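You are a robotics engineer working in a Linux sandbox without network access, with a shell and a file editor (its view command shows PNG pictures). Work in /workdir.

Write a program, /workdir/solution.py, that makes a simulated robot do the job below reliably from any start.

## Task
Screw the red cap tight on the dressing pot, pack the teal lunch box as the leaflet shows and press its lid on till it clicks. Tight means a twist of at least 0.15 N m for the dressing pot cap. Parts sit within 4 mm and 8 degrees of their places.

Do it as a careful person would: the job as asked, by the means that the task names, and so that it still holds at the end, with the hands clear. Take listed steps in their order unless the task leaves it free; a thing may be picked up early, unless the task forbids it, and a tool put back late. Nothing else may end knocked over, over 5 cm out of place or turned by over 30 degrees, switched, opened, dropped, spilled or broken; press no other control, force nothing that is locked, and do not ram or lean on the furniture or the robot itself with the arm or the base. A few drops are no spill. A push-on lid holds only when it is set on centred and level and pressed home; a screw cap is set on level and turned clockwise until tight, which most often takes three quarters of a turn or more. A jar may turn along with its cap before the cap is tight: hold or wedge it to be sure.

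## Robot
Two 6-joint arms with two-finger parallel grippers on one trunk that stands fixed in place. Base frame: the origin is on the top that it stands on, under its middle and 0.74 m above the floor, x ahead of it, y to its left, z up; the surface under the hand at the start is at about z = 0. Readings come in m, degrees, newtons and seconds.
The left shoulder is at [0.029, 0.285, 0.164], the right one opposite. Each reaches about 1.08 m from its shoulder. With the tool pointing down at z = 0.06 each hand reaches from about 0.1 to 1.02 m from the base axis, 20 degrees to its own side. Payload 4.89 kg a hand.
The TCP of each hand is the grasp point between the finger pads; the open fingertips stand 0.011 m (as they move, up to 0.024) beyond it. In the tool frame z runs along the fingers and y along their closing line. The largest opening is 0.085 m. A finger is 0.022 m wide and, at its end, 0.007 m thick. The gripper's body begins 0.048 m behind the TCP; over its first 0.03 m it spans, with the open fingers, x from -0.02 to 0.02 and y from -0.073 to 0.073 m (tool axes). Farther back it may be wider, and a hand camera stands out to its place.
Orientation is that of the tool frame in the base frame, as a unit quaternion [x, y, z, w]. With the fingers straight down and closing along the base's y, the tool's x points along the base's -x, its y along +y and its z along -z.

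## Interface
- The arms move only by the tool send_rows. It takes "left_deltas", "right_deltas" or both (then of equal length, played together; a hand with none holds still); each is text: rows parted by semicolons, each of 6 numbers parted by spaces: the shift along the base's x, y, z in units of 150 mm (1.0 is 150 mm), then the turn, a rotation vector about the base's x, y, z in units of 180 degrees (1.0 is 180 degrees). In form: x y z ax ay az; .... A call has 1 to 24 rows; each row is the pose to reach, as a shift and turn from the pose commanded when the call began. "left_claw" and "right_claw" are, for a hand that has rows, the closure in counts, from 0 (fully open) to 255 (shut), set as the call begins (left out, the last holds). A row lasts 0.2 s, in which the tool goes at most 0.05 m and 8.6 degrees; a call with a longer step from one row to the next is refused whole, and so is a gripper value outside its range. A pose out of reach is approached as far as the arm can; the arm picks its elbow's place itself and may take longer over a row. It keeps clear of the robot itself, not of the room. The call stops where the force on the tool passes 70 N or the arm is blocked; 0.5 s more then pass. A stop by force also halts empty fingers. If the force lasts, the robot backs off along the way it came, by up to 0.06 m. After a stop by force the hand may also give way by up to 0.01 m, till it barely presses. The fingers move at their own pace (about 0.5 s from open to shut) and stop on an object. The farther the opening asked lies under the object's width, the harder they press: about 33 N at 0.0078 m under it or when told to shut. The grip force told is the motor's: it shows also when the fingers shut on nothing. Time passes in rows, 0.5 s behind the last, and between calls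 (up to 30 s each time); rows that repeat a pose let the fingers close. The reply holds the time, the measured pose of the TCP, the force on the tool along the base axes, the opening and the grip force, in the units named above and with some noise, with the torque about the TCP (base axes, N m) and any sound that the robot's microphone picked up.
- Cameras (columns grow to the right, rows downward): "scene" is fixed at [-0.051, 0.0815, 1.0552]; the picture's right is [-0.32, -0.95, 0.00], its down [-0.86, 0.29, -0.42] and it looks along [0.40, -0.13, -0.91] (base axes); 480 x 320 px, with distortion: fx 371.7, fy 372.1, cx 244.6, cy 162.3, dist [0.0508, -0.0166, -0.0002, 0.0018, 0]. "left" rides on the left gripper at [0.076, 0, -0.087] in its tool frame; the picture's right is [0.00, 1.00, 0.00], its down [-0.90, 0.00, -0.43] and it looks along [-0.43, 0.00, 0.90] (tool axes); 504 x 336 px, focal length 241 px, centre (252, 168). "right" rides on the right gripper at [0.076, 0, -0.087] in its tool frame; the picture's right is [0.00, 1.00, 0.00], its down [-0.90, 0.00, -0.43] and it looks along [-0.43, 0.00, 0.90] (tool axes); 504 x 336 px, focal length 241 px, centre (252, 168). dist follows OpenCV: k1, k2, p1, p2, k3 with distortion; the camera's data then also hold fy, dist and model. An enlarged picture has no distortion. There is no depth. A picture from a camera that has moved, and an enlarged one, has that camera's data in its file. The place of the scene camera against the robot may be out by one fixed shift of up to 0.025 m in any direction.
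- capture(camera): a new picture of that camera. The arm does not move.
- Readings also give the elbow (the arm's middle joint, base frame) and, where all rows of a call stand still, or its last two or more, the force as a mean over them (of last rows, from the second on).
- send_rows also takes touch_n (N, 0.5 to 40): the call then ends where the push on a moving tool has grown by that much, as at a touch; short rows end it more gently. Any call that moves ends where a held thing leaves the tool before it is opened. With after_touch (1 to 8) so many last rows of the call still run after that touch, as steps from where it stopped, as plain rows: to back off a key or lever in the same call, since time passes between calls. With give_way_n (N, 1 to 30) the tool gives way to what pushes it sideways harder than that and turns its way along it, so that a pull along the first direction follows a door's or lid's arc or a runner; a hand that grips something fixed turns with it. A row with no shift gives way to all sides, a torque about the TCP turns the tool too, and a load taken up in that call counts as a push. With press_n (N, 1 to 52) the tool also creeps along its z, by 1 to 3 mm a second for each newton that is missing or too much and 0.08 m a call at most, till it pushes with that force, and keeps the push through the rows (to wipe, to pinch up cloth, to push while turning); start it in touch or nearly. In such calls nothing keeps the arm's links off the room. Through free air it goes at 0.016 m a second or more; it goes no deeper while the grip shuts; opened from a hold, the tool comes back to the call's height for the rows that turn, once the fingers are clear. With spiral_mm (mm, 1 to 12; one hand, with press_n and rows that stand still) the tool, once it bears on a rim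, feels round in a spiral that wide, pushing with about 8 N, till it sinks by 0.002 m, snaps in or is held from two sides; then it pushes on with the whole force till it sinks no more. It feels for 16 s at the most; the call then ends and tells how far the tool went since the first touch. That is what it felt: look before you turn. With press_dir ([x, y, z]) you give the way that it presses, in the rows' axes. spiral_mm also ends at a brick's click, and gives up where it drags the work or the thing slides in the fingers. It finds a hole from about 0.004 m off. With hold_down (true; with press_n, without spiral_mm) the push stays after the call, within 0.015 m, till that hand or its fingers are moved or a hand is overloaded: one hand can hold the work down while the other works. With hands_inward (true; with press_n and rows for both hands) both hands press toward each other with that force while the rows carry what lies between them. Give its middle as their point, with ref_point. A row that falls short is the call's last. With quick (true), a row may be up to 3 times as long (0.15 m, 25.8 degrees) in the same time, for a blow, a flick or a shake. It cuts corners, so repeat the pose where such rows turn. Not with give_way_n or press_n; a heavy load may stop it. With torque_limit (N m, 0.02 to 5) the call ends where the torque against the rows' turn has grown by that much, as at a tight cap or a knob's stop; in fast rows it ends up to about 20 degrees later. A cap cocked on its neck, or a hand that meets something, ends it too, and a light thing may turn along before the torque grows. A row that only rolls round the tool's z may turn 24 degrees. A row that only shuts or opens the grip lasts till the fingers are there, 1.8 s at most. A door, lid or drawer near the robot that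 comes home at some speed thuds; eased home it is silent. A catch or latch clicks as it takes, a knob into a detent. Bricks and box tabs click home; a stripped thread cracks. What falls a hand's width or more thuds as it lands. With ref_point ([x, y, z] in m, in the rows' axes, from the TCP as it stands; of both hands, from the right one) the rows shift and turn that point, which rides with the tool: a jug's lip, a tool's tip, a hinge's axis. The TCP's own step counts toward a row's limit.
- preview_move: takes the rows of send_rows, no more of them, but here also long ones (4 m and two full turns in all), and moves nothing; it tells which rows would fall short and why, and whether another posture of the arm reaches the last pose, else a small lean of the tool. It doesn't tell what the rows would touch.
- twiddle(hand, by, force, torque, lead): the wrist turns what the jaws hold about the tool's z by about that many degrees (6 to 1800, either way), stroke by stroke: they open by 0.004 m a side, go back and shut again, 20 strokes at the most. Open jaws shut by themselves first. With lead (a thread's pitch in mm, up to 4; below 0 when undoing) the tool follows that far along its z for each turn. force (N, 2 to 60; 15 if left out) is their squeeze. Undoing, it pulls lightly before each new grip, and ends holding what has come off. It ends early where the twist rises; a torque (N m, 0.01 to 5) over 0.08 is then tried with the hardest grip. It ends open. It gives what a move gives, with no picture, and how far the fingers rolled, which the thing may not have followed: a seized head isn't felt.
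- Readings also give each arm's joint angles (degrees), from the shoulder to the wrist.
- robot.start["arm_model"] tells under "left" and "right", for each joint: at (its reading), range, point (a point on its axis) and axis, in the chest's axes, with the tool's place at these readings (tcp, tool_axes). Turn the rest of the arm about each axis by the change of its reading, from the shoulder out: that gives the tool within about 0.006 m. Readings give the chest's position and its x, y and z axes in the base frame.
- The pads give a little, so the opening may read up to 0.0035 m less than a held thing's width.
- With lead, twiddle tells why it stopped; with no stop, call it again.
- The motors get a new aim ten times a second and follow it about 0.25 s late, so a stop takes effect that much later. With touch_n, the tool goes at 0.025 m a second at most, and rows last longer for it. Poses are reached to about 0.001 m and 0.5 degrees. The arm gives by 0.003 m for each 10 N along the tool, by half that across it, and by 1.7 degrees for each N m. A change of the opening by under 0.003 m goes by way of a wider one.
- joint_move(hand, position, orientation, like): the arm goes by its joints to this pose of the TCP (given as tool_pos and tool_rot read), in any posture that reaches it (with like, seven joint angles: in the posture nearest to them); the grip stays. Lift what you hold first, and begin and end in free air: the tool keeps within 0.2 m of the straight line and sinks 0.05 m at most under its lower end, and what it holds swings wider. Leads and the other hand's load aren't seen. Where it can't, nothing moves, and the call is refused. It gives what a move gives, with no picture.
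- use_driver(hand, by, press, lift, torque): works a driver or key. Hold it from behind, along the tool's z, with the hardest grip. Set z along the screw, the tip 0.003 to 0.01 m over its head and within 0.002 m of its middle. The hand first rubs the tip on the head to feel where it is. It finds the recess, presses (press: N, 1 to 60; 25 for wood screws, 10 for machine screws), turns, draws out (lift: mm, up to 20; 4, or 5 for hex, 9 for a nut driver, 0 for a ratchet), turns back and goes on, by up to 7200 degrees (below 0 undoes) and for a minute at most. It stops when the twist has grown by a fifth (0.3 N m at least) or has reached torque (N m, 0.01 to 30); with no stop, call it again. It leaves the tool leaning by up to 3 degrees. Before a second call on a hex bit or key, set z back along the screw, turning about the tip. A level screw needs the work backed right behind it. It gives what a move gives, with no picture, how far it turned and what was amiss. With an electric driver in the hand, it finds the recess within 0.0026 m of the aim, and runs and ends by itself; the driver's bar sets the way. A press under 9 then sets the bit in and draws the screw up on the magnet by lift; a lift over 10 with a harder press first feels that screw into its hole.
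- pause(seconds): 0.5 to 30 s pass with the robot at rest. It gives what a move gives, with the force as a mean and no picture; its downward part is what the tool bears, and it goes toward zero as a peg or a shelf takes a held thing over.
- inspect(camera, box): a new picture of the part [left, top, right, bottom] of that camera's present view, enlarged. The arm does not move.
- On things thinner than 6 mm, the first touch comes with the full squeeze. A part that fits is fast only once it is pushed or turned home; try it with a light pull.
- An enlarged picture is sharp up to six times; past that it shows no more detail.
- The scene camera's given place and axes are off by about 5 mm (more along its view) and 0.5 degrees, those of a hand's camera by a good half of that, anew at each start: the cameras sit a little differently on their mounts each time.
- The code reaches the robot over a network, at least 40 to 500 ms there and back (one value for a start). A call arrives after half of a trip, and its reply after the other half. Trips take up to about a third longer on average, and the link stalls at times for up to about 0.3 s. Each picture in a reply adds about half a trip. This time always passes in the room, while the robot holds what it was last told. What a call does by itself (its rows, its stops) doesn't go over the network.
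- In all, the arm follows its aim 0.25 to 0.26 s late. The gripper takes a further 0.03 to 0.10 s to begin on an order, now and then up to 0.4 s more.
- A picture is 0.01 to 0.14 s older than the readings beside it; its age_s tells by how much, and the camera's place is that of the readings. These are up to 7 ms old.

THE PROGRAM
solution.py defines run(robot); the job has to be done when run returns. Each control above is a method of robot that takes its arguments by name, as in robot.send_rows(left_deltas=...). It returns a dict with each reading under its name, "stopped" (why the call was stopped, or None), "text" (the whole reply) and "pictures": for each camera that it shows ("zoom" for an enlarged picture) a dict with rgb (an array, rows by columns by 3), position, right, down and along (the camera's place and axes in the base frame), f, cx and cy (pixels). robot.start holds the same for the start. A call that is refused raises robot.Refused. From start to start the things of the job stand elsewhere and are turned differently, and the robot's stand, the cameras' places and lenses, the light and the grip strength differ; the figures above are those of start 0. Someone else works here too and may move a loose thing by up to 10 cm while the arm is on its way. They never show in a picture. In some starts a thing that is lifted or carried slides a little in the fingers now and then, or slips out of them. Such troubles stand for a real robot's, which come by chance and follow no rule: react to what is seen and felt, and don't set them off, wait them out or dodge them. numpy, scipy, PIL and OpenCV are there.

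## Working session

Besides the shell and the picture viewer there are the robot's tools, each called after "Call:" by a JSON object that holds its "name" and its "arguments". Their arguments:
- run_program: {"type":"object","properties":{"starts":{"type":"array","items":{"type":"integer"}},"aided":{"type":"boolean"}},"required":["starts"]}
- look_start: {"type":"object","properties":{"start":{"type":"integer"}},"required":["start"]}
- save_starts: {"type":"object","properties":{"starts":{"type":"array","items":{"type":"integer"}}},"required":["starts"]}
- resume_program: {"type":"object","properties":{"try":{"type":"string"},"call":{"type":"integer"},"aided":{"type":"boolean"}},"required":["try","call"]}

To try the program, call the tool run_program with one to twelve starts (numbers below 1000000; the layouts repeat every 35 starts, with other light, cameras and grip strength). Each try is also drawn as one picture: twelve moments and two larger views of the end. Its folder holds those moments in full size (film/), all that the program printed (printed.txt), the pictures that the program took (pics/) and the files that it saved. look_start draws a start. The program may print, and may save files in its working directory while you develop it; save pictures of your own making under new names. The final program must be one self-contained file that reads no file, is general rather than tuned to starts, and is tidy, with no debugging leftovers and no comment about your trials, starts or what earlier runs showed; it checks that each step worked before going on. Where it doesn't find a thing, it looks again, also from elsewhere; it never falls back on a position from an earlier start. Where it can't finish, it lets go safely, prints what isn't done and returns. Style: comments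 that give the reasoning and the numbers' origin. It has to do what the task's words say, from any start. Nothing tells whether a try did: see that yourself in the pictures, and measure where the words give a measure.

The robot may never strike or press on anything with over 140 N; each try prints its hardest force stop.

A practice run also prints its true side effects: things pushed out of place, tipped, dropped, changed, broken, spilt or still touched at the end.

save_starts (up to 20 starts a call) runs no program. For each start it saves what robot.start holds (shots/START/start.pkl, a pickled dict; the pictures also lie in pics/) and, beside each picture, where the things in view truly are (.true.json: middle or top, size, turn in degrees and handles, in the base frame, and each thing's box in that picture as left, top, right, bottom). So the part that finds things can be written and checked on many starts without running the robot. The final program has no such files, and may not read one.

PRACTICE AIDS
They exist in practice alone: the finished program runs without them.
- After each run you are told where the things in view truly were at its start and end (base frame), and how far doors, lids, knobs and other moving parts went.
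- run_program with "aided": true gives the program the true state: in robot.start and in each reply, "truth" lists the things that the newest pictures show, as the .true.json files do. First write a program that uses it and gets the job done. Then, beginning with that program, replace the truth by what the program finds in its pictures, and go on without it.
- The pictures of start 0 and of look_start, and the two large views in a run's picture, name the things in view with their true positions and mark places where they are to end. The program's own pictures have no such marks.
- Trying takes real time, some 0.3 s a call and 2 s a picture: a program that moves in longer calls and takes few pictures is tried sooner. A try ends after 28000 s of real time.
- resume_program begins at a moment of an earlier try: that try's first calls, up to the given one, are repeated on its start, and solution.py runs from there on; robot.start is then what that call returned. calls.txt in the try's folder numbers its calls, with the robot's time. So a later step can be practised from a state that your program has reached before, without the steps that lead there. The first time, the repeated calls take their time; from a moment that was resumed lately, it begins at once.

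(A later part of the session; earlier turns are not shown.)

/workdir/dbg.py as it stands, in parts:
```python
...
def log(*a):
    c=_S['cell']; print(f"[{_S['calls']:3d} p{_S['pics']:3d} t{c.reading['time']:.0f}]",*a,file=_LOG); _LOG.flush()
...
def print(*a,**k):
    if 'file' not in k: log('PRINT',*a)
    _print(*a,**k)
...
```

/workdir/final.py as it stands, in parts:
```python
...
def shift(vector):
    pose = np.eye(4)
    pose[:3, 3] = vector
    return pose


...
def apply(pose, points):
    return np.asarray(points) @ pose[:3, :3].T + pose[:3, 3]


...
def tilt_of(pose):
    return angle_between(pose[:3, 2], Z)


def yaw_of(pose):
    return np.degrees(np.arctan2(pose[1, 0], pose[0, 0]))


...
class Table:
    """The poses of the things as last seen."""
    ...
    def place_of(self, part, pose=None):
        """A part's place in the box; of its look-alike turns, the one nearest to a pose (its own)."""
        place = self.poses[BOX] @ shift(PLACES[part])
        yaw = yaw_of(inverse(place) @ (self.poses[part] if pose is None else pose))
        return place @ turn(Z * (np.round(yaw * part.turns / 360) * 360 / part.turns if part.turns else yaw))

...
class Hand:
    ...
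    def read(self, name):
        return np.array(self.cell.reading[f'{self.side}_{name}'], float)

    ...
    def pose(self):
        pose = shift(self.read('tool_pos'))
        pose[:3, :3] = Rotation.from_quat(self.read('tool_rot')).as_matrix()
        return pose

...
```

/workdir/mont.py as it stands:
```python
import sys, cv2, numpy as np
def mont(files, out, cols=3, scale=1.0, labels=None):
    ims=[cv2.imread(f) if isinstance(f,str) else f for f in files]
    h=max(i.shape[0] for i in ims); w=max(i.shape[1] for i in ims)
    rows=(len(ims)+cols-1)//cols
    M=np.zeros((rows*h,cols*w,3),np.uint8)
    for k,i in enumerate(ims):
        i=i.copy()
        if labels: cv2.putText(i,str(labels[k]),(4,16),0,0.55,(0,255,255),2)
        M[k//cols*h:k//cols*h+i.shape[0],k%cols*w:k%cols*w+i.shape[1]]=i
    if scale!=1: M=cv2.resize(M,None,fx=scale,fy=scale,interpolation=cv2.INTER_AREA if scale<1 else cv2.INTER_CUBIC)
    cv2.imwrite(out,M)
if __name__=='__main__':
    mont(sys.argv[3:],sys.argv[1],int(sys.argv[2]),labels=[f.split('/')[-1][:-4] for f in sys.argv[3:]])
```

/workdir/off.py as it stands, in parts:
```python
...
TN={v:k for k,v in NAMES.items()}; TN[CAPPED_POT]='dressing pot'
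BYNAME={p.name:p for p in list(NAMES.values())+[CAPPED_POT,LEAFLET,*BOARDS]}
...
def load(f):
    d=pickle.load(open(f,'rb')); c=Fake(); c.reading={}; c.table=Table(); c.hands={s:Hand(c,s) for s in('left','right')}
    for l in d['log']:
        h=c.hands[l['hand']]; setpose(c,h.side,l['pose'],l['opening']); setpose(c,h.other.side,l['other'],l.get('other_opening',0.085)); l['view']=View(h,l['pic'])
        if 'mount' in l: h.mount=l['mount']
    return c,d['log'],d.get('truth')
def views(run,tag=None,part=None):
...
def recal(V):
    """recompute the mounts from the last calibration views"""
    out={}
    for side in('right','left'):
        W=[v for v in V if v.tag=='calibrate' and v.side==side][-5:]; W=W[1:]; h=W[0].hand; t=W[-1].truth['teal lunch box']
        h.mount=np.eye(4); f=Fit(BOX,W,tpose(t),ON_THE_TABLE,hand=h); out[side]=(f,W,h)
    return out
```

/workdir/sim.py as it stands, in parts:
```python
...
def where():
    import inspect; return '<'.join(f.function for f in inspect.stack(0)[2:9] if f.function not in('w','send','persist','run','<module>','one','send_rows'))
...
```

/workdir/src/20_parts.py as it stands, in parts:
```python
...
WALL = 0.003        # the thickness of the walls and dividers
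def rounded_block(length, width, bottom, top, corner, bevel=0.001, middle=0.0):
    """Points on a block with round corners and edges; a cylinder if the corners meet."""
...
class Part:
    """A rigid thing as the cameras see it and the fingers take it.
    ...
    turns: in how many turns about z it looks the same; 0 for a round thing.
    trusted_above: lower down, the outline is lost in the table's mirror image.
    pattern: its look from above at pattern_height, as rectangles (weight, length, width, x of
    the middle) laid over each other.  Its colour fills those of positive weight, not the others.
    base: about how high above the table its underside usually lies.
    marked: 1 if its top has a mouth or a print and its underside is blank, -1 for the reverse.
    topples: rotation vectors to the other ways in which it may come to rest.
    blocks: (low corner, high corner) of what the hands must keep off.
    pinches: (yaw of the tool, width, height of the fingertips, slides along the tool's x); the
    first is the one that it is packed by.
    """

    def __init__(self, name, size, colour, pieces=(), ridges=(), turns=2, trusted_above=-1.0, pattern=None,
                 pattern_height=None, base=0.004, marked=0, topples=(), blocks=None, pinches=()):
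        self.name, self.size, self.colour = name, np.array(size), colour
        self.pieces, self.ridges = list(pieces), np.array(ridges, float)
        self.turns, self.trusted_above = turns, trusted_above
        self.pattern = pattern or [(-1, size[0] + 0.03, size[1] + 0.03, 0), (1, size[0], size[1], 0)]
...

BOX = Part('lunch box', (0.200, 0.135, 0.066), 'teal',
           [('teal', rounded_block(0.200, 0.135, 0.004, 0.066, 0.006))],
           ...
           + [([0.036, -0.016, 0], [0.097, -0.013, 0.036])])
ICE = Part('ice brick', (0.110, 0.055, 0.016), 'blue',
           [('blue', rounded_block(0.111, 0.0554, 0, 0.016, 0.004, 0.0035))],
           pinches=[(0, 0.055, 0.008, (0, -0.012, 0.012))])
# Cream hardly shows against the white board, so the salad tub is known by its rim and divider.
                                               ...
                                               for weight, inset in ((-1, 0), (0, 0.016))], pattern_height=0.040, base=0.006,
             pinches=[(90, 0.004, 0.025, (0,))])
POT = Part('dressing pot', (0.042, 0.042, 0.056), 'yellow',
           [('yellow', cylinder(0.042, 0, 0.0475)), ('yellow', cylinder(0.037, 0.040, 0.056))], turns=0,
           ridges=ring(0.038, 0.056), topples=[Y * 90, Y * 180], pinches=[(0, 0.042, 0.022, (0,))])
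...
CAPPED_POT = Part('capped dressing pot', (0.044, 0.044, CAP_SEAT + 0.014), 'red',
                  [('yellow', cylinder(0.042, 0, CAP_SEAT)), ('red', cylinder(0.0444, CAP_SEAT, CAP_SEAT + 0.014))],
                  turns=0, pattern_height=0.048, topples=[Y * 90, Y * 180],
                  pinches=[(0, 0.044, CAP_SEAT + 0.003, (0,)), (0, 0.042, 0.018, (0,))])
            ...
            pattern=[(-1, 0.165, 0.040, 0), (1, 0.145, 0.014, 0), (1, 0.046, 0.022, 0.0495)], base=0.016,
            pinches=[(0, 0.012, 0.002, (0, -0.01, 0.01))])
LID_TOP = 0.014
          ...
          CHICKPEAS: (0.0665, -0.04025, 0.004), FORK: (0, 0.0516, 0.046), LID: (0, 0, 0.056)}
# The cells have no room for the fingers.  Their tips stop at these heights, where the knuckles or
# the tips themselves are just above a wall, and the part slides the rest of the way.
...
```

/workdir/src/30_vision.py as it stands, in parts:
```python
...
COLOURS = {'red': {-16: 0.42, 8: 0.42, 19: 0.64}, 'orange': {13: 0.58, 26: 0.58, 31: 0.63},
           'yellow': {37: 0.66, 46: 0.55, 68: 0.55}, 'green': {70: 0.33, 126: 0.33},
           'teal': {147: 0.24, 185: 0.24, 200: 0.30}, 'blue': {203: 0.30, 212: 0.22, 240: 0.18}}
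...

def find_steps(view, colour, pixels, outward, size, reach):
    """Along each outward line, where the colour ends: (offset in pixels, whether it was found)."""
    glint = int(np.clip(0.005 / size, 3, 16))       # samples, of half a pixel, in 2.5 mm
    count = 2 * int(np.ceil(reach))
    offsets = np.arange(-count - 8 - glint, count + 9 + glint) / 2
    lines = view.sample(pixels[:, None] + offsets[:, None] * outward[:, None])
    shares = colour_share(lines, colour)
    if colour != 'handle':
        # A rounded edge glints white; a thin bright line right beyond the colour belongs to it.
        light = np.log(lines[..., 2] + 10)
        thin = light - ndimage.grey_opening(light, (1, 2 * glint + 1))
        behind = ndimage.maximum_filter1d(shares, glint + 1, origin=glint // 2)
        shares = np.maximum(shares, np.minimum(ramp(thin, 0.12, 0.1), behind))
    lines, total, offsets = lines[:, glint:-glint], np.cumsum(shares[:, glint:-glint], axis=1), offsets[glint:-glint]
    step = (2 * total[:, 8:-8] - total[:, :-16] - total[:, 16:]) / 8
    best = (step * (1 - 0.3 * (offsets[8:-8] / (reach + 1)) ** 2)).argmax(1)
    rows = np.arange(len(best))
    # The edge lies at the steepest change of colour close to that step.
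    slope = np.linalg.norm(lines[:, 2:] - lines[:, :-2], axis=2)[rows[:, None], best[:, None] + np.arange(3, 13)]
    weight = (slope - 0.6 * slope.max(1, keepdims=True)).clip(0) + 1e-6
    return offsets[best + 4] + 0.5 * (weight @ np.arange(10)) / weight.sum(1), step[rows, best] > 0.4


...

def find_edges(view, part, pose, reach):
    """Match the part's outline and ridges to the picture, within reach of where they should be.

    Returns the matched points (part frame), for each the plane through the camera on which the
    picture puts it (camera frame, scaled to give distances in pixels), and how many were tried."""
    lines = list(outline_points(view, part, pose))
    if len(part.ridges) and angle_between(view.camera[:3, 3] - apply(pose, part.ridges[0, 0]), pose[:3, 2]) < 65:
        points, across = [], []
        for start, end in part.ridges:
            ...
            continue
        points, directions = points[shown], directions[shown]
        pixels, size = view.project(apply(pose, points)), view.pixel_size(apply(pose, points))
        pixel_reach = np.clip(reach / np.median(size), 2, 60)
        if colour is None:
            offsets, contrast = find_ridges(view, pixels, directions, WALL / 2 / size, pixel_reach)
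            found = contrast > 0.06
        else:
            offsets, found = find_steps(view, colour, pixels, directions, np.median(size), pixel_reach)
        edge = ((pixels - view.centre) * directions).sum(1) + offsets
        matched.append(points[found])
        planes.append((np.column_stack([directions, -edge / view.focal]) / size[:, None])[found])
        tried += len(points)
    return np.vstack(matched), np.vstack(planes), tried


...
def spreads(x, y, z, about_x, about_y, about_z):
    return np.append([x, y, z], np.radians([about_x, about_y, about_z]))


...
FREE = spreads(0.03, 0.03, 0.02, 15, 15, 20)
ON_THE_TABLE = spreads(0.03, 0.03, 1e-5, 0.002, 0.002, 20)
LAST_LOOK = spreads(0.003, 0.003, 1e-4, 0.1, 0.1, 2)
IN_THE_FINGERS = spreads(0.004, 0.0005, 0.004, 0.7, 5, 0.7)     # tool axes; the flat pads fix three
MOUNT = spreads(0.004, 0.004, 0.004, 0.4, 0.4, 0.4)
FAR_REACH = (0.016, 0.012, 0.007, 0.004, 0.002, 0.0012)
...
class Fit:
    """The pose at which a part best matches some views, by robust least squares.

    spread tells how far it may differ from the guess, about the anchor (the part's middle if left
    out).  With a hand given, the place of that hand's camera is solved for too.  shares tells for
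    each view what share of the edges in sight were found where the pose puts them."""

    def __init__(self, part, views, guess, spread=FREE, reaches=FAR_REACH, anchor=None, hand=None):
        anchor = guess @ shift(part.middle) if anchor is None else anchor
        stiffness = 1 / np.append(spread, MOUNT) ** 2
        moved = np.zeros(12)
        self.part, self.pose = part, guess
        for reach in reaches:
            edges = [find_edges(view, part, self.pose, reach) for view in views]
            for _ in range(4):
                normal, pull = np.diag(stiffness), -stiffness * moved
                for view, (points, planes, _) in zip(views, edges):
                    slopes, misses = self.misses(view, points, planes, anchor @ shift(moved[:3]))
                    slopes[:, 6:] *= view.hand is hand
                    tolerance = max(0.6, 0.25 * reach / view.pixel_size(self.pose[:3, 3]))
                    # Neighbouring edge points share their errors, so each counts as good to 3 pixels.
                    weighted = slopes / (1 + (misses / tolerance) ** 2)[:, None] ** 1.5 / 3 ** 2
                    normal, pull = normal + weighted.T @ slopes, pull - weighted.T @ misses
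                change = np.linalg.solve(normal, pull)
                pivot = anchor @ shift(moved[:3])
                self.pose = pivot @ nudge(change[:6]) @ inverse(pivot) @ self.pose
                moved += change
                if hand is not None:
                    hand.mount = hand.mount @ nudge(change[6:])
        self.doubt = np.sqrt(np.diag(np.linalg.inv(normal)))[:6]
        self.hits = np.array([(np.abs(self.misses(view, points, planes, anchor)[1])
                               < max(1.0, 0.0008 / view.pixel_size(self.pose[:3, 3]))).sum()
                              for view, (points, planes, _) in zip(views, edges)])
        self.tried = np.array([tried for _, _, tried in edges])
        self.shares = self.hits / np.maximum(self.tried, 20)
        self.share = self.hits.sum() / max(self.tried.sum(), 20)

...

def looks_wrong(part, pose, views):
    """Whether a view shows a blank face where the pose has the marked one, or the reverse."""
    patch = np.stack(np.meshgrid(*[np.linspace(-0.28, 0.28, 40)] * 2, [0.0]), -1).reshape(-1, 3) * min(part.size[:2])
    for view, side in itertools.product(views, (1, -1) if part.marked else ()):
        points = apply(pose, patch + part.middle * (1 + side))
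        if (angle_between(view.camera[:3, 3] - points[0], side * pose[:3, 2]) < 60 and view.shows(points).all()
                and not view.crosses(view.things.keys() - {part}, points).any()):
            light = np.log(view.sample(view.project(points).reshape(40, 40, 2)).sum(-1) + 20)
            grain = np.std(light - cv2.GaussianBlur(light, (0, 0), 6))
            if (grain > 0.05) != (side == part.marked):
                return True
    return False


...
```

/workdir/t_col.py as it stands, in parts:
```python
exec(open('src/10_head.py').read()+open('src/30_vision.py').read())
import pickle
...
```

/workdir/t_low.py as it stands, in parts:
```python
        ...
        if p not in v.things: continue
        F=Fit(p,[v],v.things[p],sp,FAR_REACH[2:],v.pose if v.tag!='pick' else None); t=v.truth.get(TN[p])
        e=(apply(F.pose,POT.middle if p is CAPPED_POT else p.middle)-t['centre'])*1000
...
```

```bash
cd /workdir; cp -r src src_020; python - <<'E'
import re
def sub(f,a,b):
    s=open(f).read(); assert s.count(a)==1,(f,a,s.count(a)); open(f,'w').write(s.replace(a,b))
f='src/20_parts.py'
s=open(f).read()
a=s.index("BOX = Part("); b=s.index("ICE = Part(")
s=s[:a]+'''def wall(start, end, top):
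    """A wall of the box along a line (x, y), as a block."""
    return np.append(np.minimum(start, end) - WALL / 2, 0), np.append(np.maximum(start, end) + WALL / 2, top)


def walls_round(middle, length, width, top):
    corners = np.array([[-1, -1], [1, -1], [1, 1], [-1, 1]]) * [length - WALL, width - WALL] / 2 + middle
    return [wall(start, end, top) for start, end in zip(corners, np.roll(corners, 1, 0))]


# Its ridges are the long divider, the cross divider, and the fork's two rests and two end stops.
# Its blocks are the outer walls, the three dividers and the kerbs round the ice brick's seat.
BOX = Part('lunch box', (0.200, 0.135, 0.066), 'teal', [('teal', rounded_block(0.200, 0.135, 0.004, 0.066, 0.006))],
           ridges=[[[-0.09, 0.03725, 0.054], [0.09, 0.03725, 0.054]], [[0.0345, -0.045, 0.036], [0.0345, 0.02, 0.036]]]
           + [[[side * x, 0.042, z], [side * x, 0.061, z]] for side in (-1, 1) for x, z in ((0.053, 0.046), (0.0765, 0.056))],
           turns=1, trusted_above=0.06, pattern_height=0.066, base=0,
           pattern=[(-1, 0.224, 0.159, 0), (1, 0.200, 0.135, 0), (0, 0.186, 0.121, 0)],
           blocks=walls_round([0, 0], 0.200, 0.135, 0.066) + walls_round([-0.032, -0.0145], 0.118, 0.063, 0.012)
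           + [wall([-0.098, 0.03725], [0.098, 0.03725], 0.054), wall([0.0345, -0.066], [0.0345, 0.036], 0.036),
              wall([0.0345, -0.0145], [0.098, -0.0145], 0.036)])
'''+s[b:]
s=s.replace('''    pinches: (yaw of the tool, width, height of the fingertips, slides along the tool's x); the
    first is the one that it is packed by.''','''    pinches: (yaw of the tool, width, height of the fingertips, slides along the tool's x); the
    first is the one that it is packed by, the others serve to move it out of an awkward place.''')
s=s.replace("pinches=[(0, 0.055, 0.008, (0, -0.012, 0.012))])","pinches=[(0, 0.055, 0.006, (0, -0.012, 0.012)), (0, 0.055, 0.009, (0, -0.02, 0.02, -0.04, 0.04))])")
s=s.replace("pinches=[(0, 0.012, 0.002, (0, -0.01, 0.01))])","pinches=[(0, 0.012, 0.0, (0, -0.01, 0.01)), (0, 0.012, 0.003, np.arange(-0.05, 0.02, 0.01))])")
s=s.replace("pinches=[(90, 0.004, 0.025, (0,))])","pinches=[(90, 0.004, 0.025, (0,)), (90, 0.004, 0.03, (-0.02, 0.02))])")
a=s.index("# The cells have no room")
s=s[:a].rstrip('\n')+'\n\n\n'
open(f,'w').write(s)

f='src/30_vision.py'
sub(f,"'yellow': {37: 0.66,","'yellow': {32: 0.76, 37: 0.66,")
sub(f,'''def find_steps(view, colour, pixels, outward, size, reach):
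    """Along each outward line, where the colour ends: (offset in pixels, whether it was found)."""''','''def find_steps(view, colour, pixels, outward, size, reach, any_edge):
    """Along each outward line, where the colour ends: (offset in pixels, whether it was found).
    Glare and deep shade wipe colours out; with any_edge, a sharp change of any kind then counts."""''')
sub(f,'''    lines, total, offsets = lines[:, glint:-glint], np.cumsum(shares[:, glint:-glint], axis=1), offsets[glint:-glint]
    step = (2 * total[:, 8:-8] - total[:, :-16] - total[:, 16:]) / 8
    best = (step * (1 - 0.3 * (offsets[8:-8] / (reach + 1)) ** 2)).argmax(1)
    rows = np.arange(len(best))
''','''    lines, shares, offsets = lines[:, glint:-glint], shares[:, glint:-glint], offsets[glint:-glint]

    def falls(values):      # the mean over four pixels before each place, less that over four behind it
        total = np.cumsum(values, axis=1)
        return (2 * total[:, 8:-8] - total[:, :-16] - total[:, 16:]) / 8

    step, nearness = falls(shares), 1 - 0.3 * (offsets[8:-8] / (reach + 1)) ** 2
    rows, best = np.arange(len(step)), (step * nearness).argmax(1)
    found = step[rows, best] > 0.4
    if any_edge:
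        contrast = np.linalg.norm(falls(np.log(lines + 12)), axis=2)
        sharpest = contrast.argmax(1)
        best = np.where(found, best, sharpest)
        found |= (contrast[rows, sharpest] > 0.25) & (np.abs(sharpest - count) < count)
''')
sub(f,"weight.sum(1), step[rows, best] > 0.4","weight.sum(1), found")
sub(f,"def find_edges(view, part, pose, reach):","def find_edges(view, part, pose, reach, any_edge=False):")
sub(f,"np.median(size), pixel_reach)\n        edge","np.median(size), pixel_reach, any_edge)\n        edge")
sub(f,'''    out).  With a hand given, the place of that hand's camera is solved for too.  shares tells for
    each view what share of the edges in sight were found where the pose puts them."""

    def __init__(self, part, views, guess, spread=FREE, reaches=FAR_REACH, anchor=None, hand=None):''','''    out).  With a hand given, the place of that hand's camera is solved for too.  A part that is
    expected at the guess may do without its colour in the last rounds.  shares tells for each
    view what share of the edges in sight were found where the pose puts them."""

    def __init__(self, part, views, guess, spread=FREE, reaches=FAR_REACH, anchor=None, hand=None, expected=False):''')
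sub(f,"edges = [find_edges(view, part, self.pose, reach) for view in views]","edges = [find_edges(view, part, self.pose, reach, expected and reach <= 0.002) for view in views]")
sub(f,'''def looks_wrong(''','''def confirm(part, views, pose, spread=LAST_LOOK, anchor=None):
    """Fit a part that should be within a few millimetres of a pose."""
    return Fit(part, views, pose, spread, FAR_REACH[2:], anchor, expected=True)


def looks_wrong(''')
sub(f,'''IN_THE_FINGERS = spreads(0.004, 0.0005, 0.004, 0.7, 5, 0.7)     # tool axes; the flat pads fix three''','''IN_THE_BOX = spreads(0.01, 0.01, 0.01, 4, 4, 10)
# In the tool's axes.  The flat pads fix three of these, and a load slides along the fingers first.
IN_THE_FINGERS = spreads(0.0007, 0.0005, 0.004, 0.7, 4, 0.7)
SHAKEN = spreads(0.008, 0.001, 0.008, 1.4, 10, 1.4)''')
E
sed -i 's/F=Fit(p,\[v\],v.things\[p\],sp,FAR_REACH\[2:\],/F=confirm(p,[v],v.things[p],sp,/' t_low.py; export OMP_NUM_THREADS=1 OPENBLAS_NUM_THREADS=1; python t_low.py 0.6 > v/a.txt &
cat > t_in.py <<'E'
exec(open('off.py').read())
for r in sys.argv[1:]:
    V=views(r)
    if r<'runs/021': recal(V)
    L=[v for v in V if v.tag=='look_into_box']
    for W in zip(L[::2],L[1::2]):
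        p=BYNAME[W[0].part]; t=W[1].truth; tb=t['teal lunch box']; T=Table(); T.poses=dict(W[0].things)
        b=Fit(BOX,W,T.poses[BOX],ON_THE_TABLE); T.poses[BOX]=b.pose; o=''
        for v in W: v.things[BOX]=b.pose
        for ex in(False,True):
            f=Fit(p,W,T.place_of(p),IN_THE_BOX,FAR_REACH[2:],expected=ex); o+=f" | {((apply(f.pose,POT.middle if p is CAPPED_POT else p.middle)-t[TN[p]]['centre'])*1000).round(1)} {tilt_of(f.pose):.1f}/{t[TN[p]]['tilt']} {f.shares.round(2)}"
        print(r[9:],p.name[:6],'box',b.shares.round(2),((apply(b.pose,BOX.middle)-tb['centre'])*1000).round(1)[:2],o)
    for v in V:
        if v.tag in('pack','put_in') and v.load:
            tb=v.truth['teal lunch box']
            if np.linalg.norm(apply(v.things[BOX],BOX.middle)-tb['centre'])<0.004 and abs((yaw_of(v.things[BOX])-tb['yaw']+180)%360-180)<5:
                f=confirm(BOX,[v],v.things[BOX],spreads(.003,.003,.0015,.002,.002,2)); g=confirm(BOX,[v],v.things[BOX]@shift(X*0.02),spreads(.003,.003,.0015,.002,.002,2))
                print('      close',v.load[:6],round(f.share,2),f.tried,((apply(f.pose,BOX.middle)-tb['centre'])*1000).round(1),'doubt',(f.doubt[:2]*1000).round(1),'| shifted',round(g.share,2),(g.doubt[:2]*1000).round(1))
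E
python t_in.py runs/020_start2 runs/020_start5 runs/020_start10 | sed -E 's/ +/ /g'; wait; cat v/a.txt
```

```text
start2 ice br box [0.9 0.86] [-0. -0.2] | [ 0.9 -0.9 -2. ] 0.2/0 [0.73 0.7 ] | [ 0.9 -0.9 -2. ] 0.2/0 [0.73 0.7 ]
start2 ice br box [0.9 0.89] [-0. -0.3] | [ 0.9 -1.2 -1.1] 0.3/0 [0.68 0.7 ] | [ 0.9 -1.2 -1.1] 0.3/0 [0.68 0.7 ]
start2 ice br box [0.95 0.99] [-0.1 -0.9] | [ 0.3 0.9 -1.8] 0.7/0 [0.98 0.77] | [ 0.3 0.9 -1.8] 0.7/0 [0.98 0.77]
start2 salad box [0.86 0.84] [-0.5 -0.3] | [ 1.2 0. -0.2] 0.6/0 [0.9 0.97] | [ 1.2 0. -0.2] 0.6/0 [0.9 0.97]
start2 capped box [0.94 0.88] [ 1. -0.2] | [-0.5 0.4 1.1] 0.6/0 [0.72 0.67] | [-0.8 0.6 1.1] 1.0/0 [0.84 0.84]
start2 chickp box [0.82 0.97] [ 0.8 -0.2] | [-0.2 -1.1 -0.2] 1.6/0 [0.85 0.92] | [-0.1 -1.1 -0.2] 1.5/0 [0.85 0.97]
start2 fork box [0.81 0.82] [0.8 0.2] | [-0.2 -0.5 2.4] 2.0/4 [0.98 0.86] | [-0.2 -0.5 2.4] 2.0/4 [0.98 0.86]
 close ice br 0.98 [106] [ 0.5 -0.3 0.8] doubt [0.4 0.3] | shifted 0.74 [2.8 0.3]
 close salad 0.84 [142] [ 0. -0.2 0.1] doubt [0.4 0.2] | shifted 0.6 [1. 0.2]
 close capped 0.84 [86] [-0.2 -0.5 0.3] doubt [0.9 0.5] | shifted 0.58 [0.8 0.4]
 close chickp 1.0 [90] [ 1.6 -0.2 0.3] doubt [1. 0.5] | shifted 0.73 [3. 0.5]
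 close fork 0.92 [59] [ 1.2 -0.1 0.2] doubt [1.5 0.5] | shifted 0.59 [0.6 0.6]
start5 ice br box [0.95 0.96] [-0.4 -0. ] | [-0.3 -0.9 -4.5] 0.1/0 [0.78 0.43] | [-0.3 -0.9 -4.5] 0.1/0 [0.78 0.43]
start5 salad box [0.98 0.86] [0.3 0.4] | [1.1 0.4 0.4] 0.0/0 [0.84 1. ] | [1.1 0.4 0.4] 0.0/0 [0.84 1. ]
start5 capped box [0.73 0.95] [ 0.2 -0.5] | [0.1 0.2 0.5] 0.0/0 [0.59 0.62] | [0.3 0.3 0.6] 0.4/0 [0.67 0.94]
start5 chickp box [0.84 0.93] [-0.2 -0.3] | [-0.7 -0.2 -1.4] 1.0/0 [0.96 0.93] | [-0.8 -0.2 -1.4] 1.1/0 [0.97 0.93]
start5 fork box [0.9 0.99] [ 0.4 -0.1] | [ 0.6 0.1 -0.6] 0.6/0 [0.88 0.6 ] | [ 0.6 0.1 -0.6] 0.5/0 [0.89 0.6 ]
 close ice br 0.95 [107] [-0.2 -0.5 0.6] doubt [0.4 0.3] | shifted 0.72 [2.5 0.2]
 close salad 0.95 [142] [-0.9 0.6 1.4] doubt [0.4 0.2] | shifted 0.54 [1. 0.2]
 close capped 0.93 [83] [ 0.1 -0.3 0.6] doubt [0.9 0.4] | shifted 0.54 [0.8 0.4]
 close chickp 0.82 [92] [ 0.1 -0.2 0.3] doubt [1. 0.4] | shifted 0.53 [2.2 0.4]
 close fork 0.73 [86] [ 0.7 -0.7 0.2] doubt [0.7 0.5] | shifted 0.81 [0.8 0.5]
start10 ice br box [0.85 0.96] [0.3 0.3] | [ 0.4 0.2 -2.2] 0.4/0 [0.79 0.77] | [ 0.4 0.2 -2.2] 0.4/0 [0.79 0.77]
start10 salad box [0.74 0.89] [0.2 0.3] | [ 0.2 0.1 -0.1] 1.0/0 [0.93 1. ] | [ 0.2 0.1 -0.1] 1.0/0 [0.93 1. ]
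start10 capped box [0.96 0.71] [0.3 1. ] | [0.3 0.7 0.4] 0.3/0 [0.81 0.61] | [0.6 0.7 0.3] 0.8/0 [0.92 0.82]
start10 chickp box [0.75 0.81] [0. 1.1] | [-0.5 0.5 -1.4] 0.6/0 [0.97 0.83] | [-0.5 0.5 -1.4] 0.6/0 [0.97 0.84]
start10 fork box [0.89 0.96] [0.4 0.4] | [ 0.7 -0.2 -0.1] 0.6/0 [0.81 0.86] | [ 0.7 -0.2 -0.1] 0.6/0 [0.81 0.86]
 close ice br 0.98 [105] [-0.7 -0.4 1. ] doubt [0.4 0.3] | shifted 0.74 [2.8 0.3]
 close salad 0.74 [34] [-0.4 -0.8 -0.1] doubt [1. 0.9] | shifted 0.17 [1.8 1.9]
 close capped 0.75 [85] [-0.3 -0.4 0.6] doubt [0.8 0.7] | shifted 0.48 [0.8 0.6]
 close chickp 0.8 [88] [-0. 1.2 0.2] doubt [1. 0.5] | shifted 0.54 [3. 0.4]
 close fork 0.73 [56] [ 0.2 -0.1 0.1] doubt [0.7 0.8] | shifted 0.77 [2.9 0.7]
020_start10 106 pick lid 0.12 [126] [ -1.8 -33.8   0. ]
020_start3 156 measure_load chickpea tub 0.59 [135] [-0.  -0.   0.6]
020_start4 230 measure_load dressing pot 0.18 [120] [-0.4  0.2  5.1]
020_start4 231 measure_load dressing pot 0.18 [120] [-0.4  0.2  5.2]
020_start5 100 measure_load chickpea tub 0.55 [148] [0.2 0.7 0.1]
('cap', 'measure_load') 20 share 0.77 0.9 err [0.3 0.5 0.4] [0.9 1.3 1.6]
('cap', 'pick') 14 share 0.9 0.97 err [0.4 0.3 0. ] [1.3 0.9 0.5]
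('capped dressing pot', 'measure_load') 25 share 0.74 0.9 err [0.6 0.4 0.4] [1.1 1.5 1.1]
('capped dressing pot', 'pick') 17 share 0.87 0.96 err [0.3 0.3 0. ] [1.  1.2 0. ]
('chickpea tub', 'measure_load') 10 share 0.55 0.7 err [0.3 0.6 0.3] [0.6 0.9 1.1]
('chickpea tub', 'pick') 8 share 0.77 0.83 err [0.3 0.4 0. ] [0.9 0.9 0. ]
('dressing pot', 'measure_load') 5 share 0.18 0.81 err [0.4 0.6 0.5] [0.4 0.9 5.2]
('dressing pot', 'pick') 6 share 0.6 0.84 err [0.4 0.6 0.7] [1.3 1.4 3.3]
('fork', 'measure_load') 5 share 0.73 0.78 err [0.6 0.3 1.6] [1.  1.  2.2]
('fork', 'pick') 9 share 0.82 0.94 err [0.2 0.4 1.1] [0.9 0.6 1.8]
('ice brick', 'measure_load') 14 share 0.95 1.0 err [0.7 0.3 0.9] [1.2 0.9 1.9]
('ice brick', 'pick') 6 share 0.82 0.91 err [0.4 0.8 0. ] [1.1 1.5 0.5]
('lid', 'measure_load') 2 share 0.81 0.88 err [0.9 0.3 0.7] [1.1 0.5 1.1]
('lid', 'pick') 2 share 0.96 0.98 err [0.6 0.7 0. ] [0.9 1.  0. ]
('salad tub', 'measure_load') 4 share 0.82 0.88 err [0.3 0.2 0.7] [1.2 1.3 1.5]
('salad tub', 'pick') 4 share 0.75 0.9 err [0.4 0.6 0. ] [0.7 0.7 0. ]
```

```bash
cd /workdir; for r in 020_start5 020_start10; do tail -7 runs/$r/log.txt | sed -E 's/ +/ /g; s/\[ /[/g' | cut -c1-170; done; grep -h "heard" runs/0*/log.txt | grep -o "\['heard[^]]*\]" | sort | uniq -c
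```

```text
[373 p123 t598] pick grip 0.0159 20.2
[375 p124 t602] in hand lid at [349. 4. 107.] err [-0.7 -0.2 1. ] tilt 0.4/0 dyaw 0.5 moved [-0.1 0.1 -0.5] [0. 0.1 -0. ] sh [0.86] [102]
[379 p124 t605] r {'touch_n': 4} [352. 4.9 100.6] j6 -155.9 F [-0.7, -0.6, -0.1] T [-0.05, 0.01, 0.04] 0.0159 row 5 (right hand): TOUCH on the row's line, as far along as
[379 p124 t607] feel True off [-0.2 0.7 4.9]
[380 p124 t607] r {'press_n': 15} [352.2 5. 99.2] j6 -155.8 F [-3.2, -2.9, 15.3] T [-0.06, 0.04, -0.02] 0.0159 []
[381 p124 t609] r {'press_n': 25} [352.2 5.1 97.6] j6 -155.9 F [-5.5, -4.4, 23.7] T [-0.09, 0.13, -0.05] 0.0159 ['heard: snap']
[386 p124 t616] PRINT The lunch box is packed and shut.
[325 p111 t510] pick grip 0.0159 43.2
[328 p112 t514] in hand lid at [371. 73. 107.] err [1.4 -0.2 1.7] tilt 0.1/0 dyaw 0.2 moved [-0.1 0.7 -1. ] [-0.1 0.5 0.1] sh [0.71, 0.76] [99]
[332 p112 t517] r {'touch_n': 4} [369.6 69.4 99.5] j6 57.1 F [0.6, 0.6, 0.0] T [0.03, 0.11, 0.01] 0.0159 row 5 (right hand): TOUCH on the row's line, as far along as the 
[332 p112 t518] feel True off [-0.5 -0.4 5.2]
[333 p112 t518] r {'press_n': 15} [370.2 69.3 98.4] j6 56.8 F [0.0, -0.9, 14.7] T [0.01, 0.44, 0.01] 0.0159 []
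[334 p112 t520] r {'press_n': 25} [370.2 69.4 97.4] j6 56.8 F [-2.2, -1.5, 23.9] T [-0.01, 0.53, 0.01] 0.0159 ['heard: snap']
[339 p112 t528] PRINT The lunch box is packed and shut.
      2 ['heard: snap']
```

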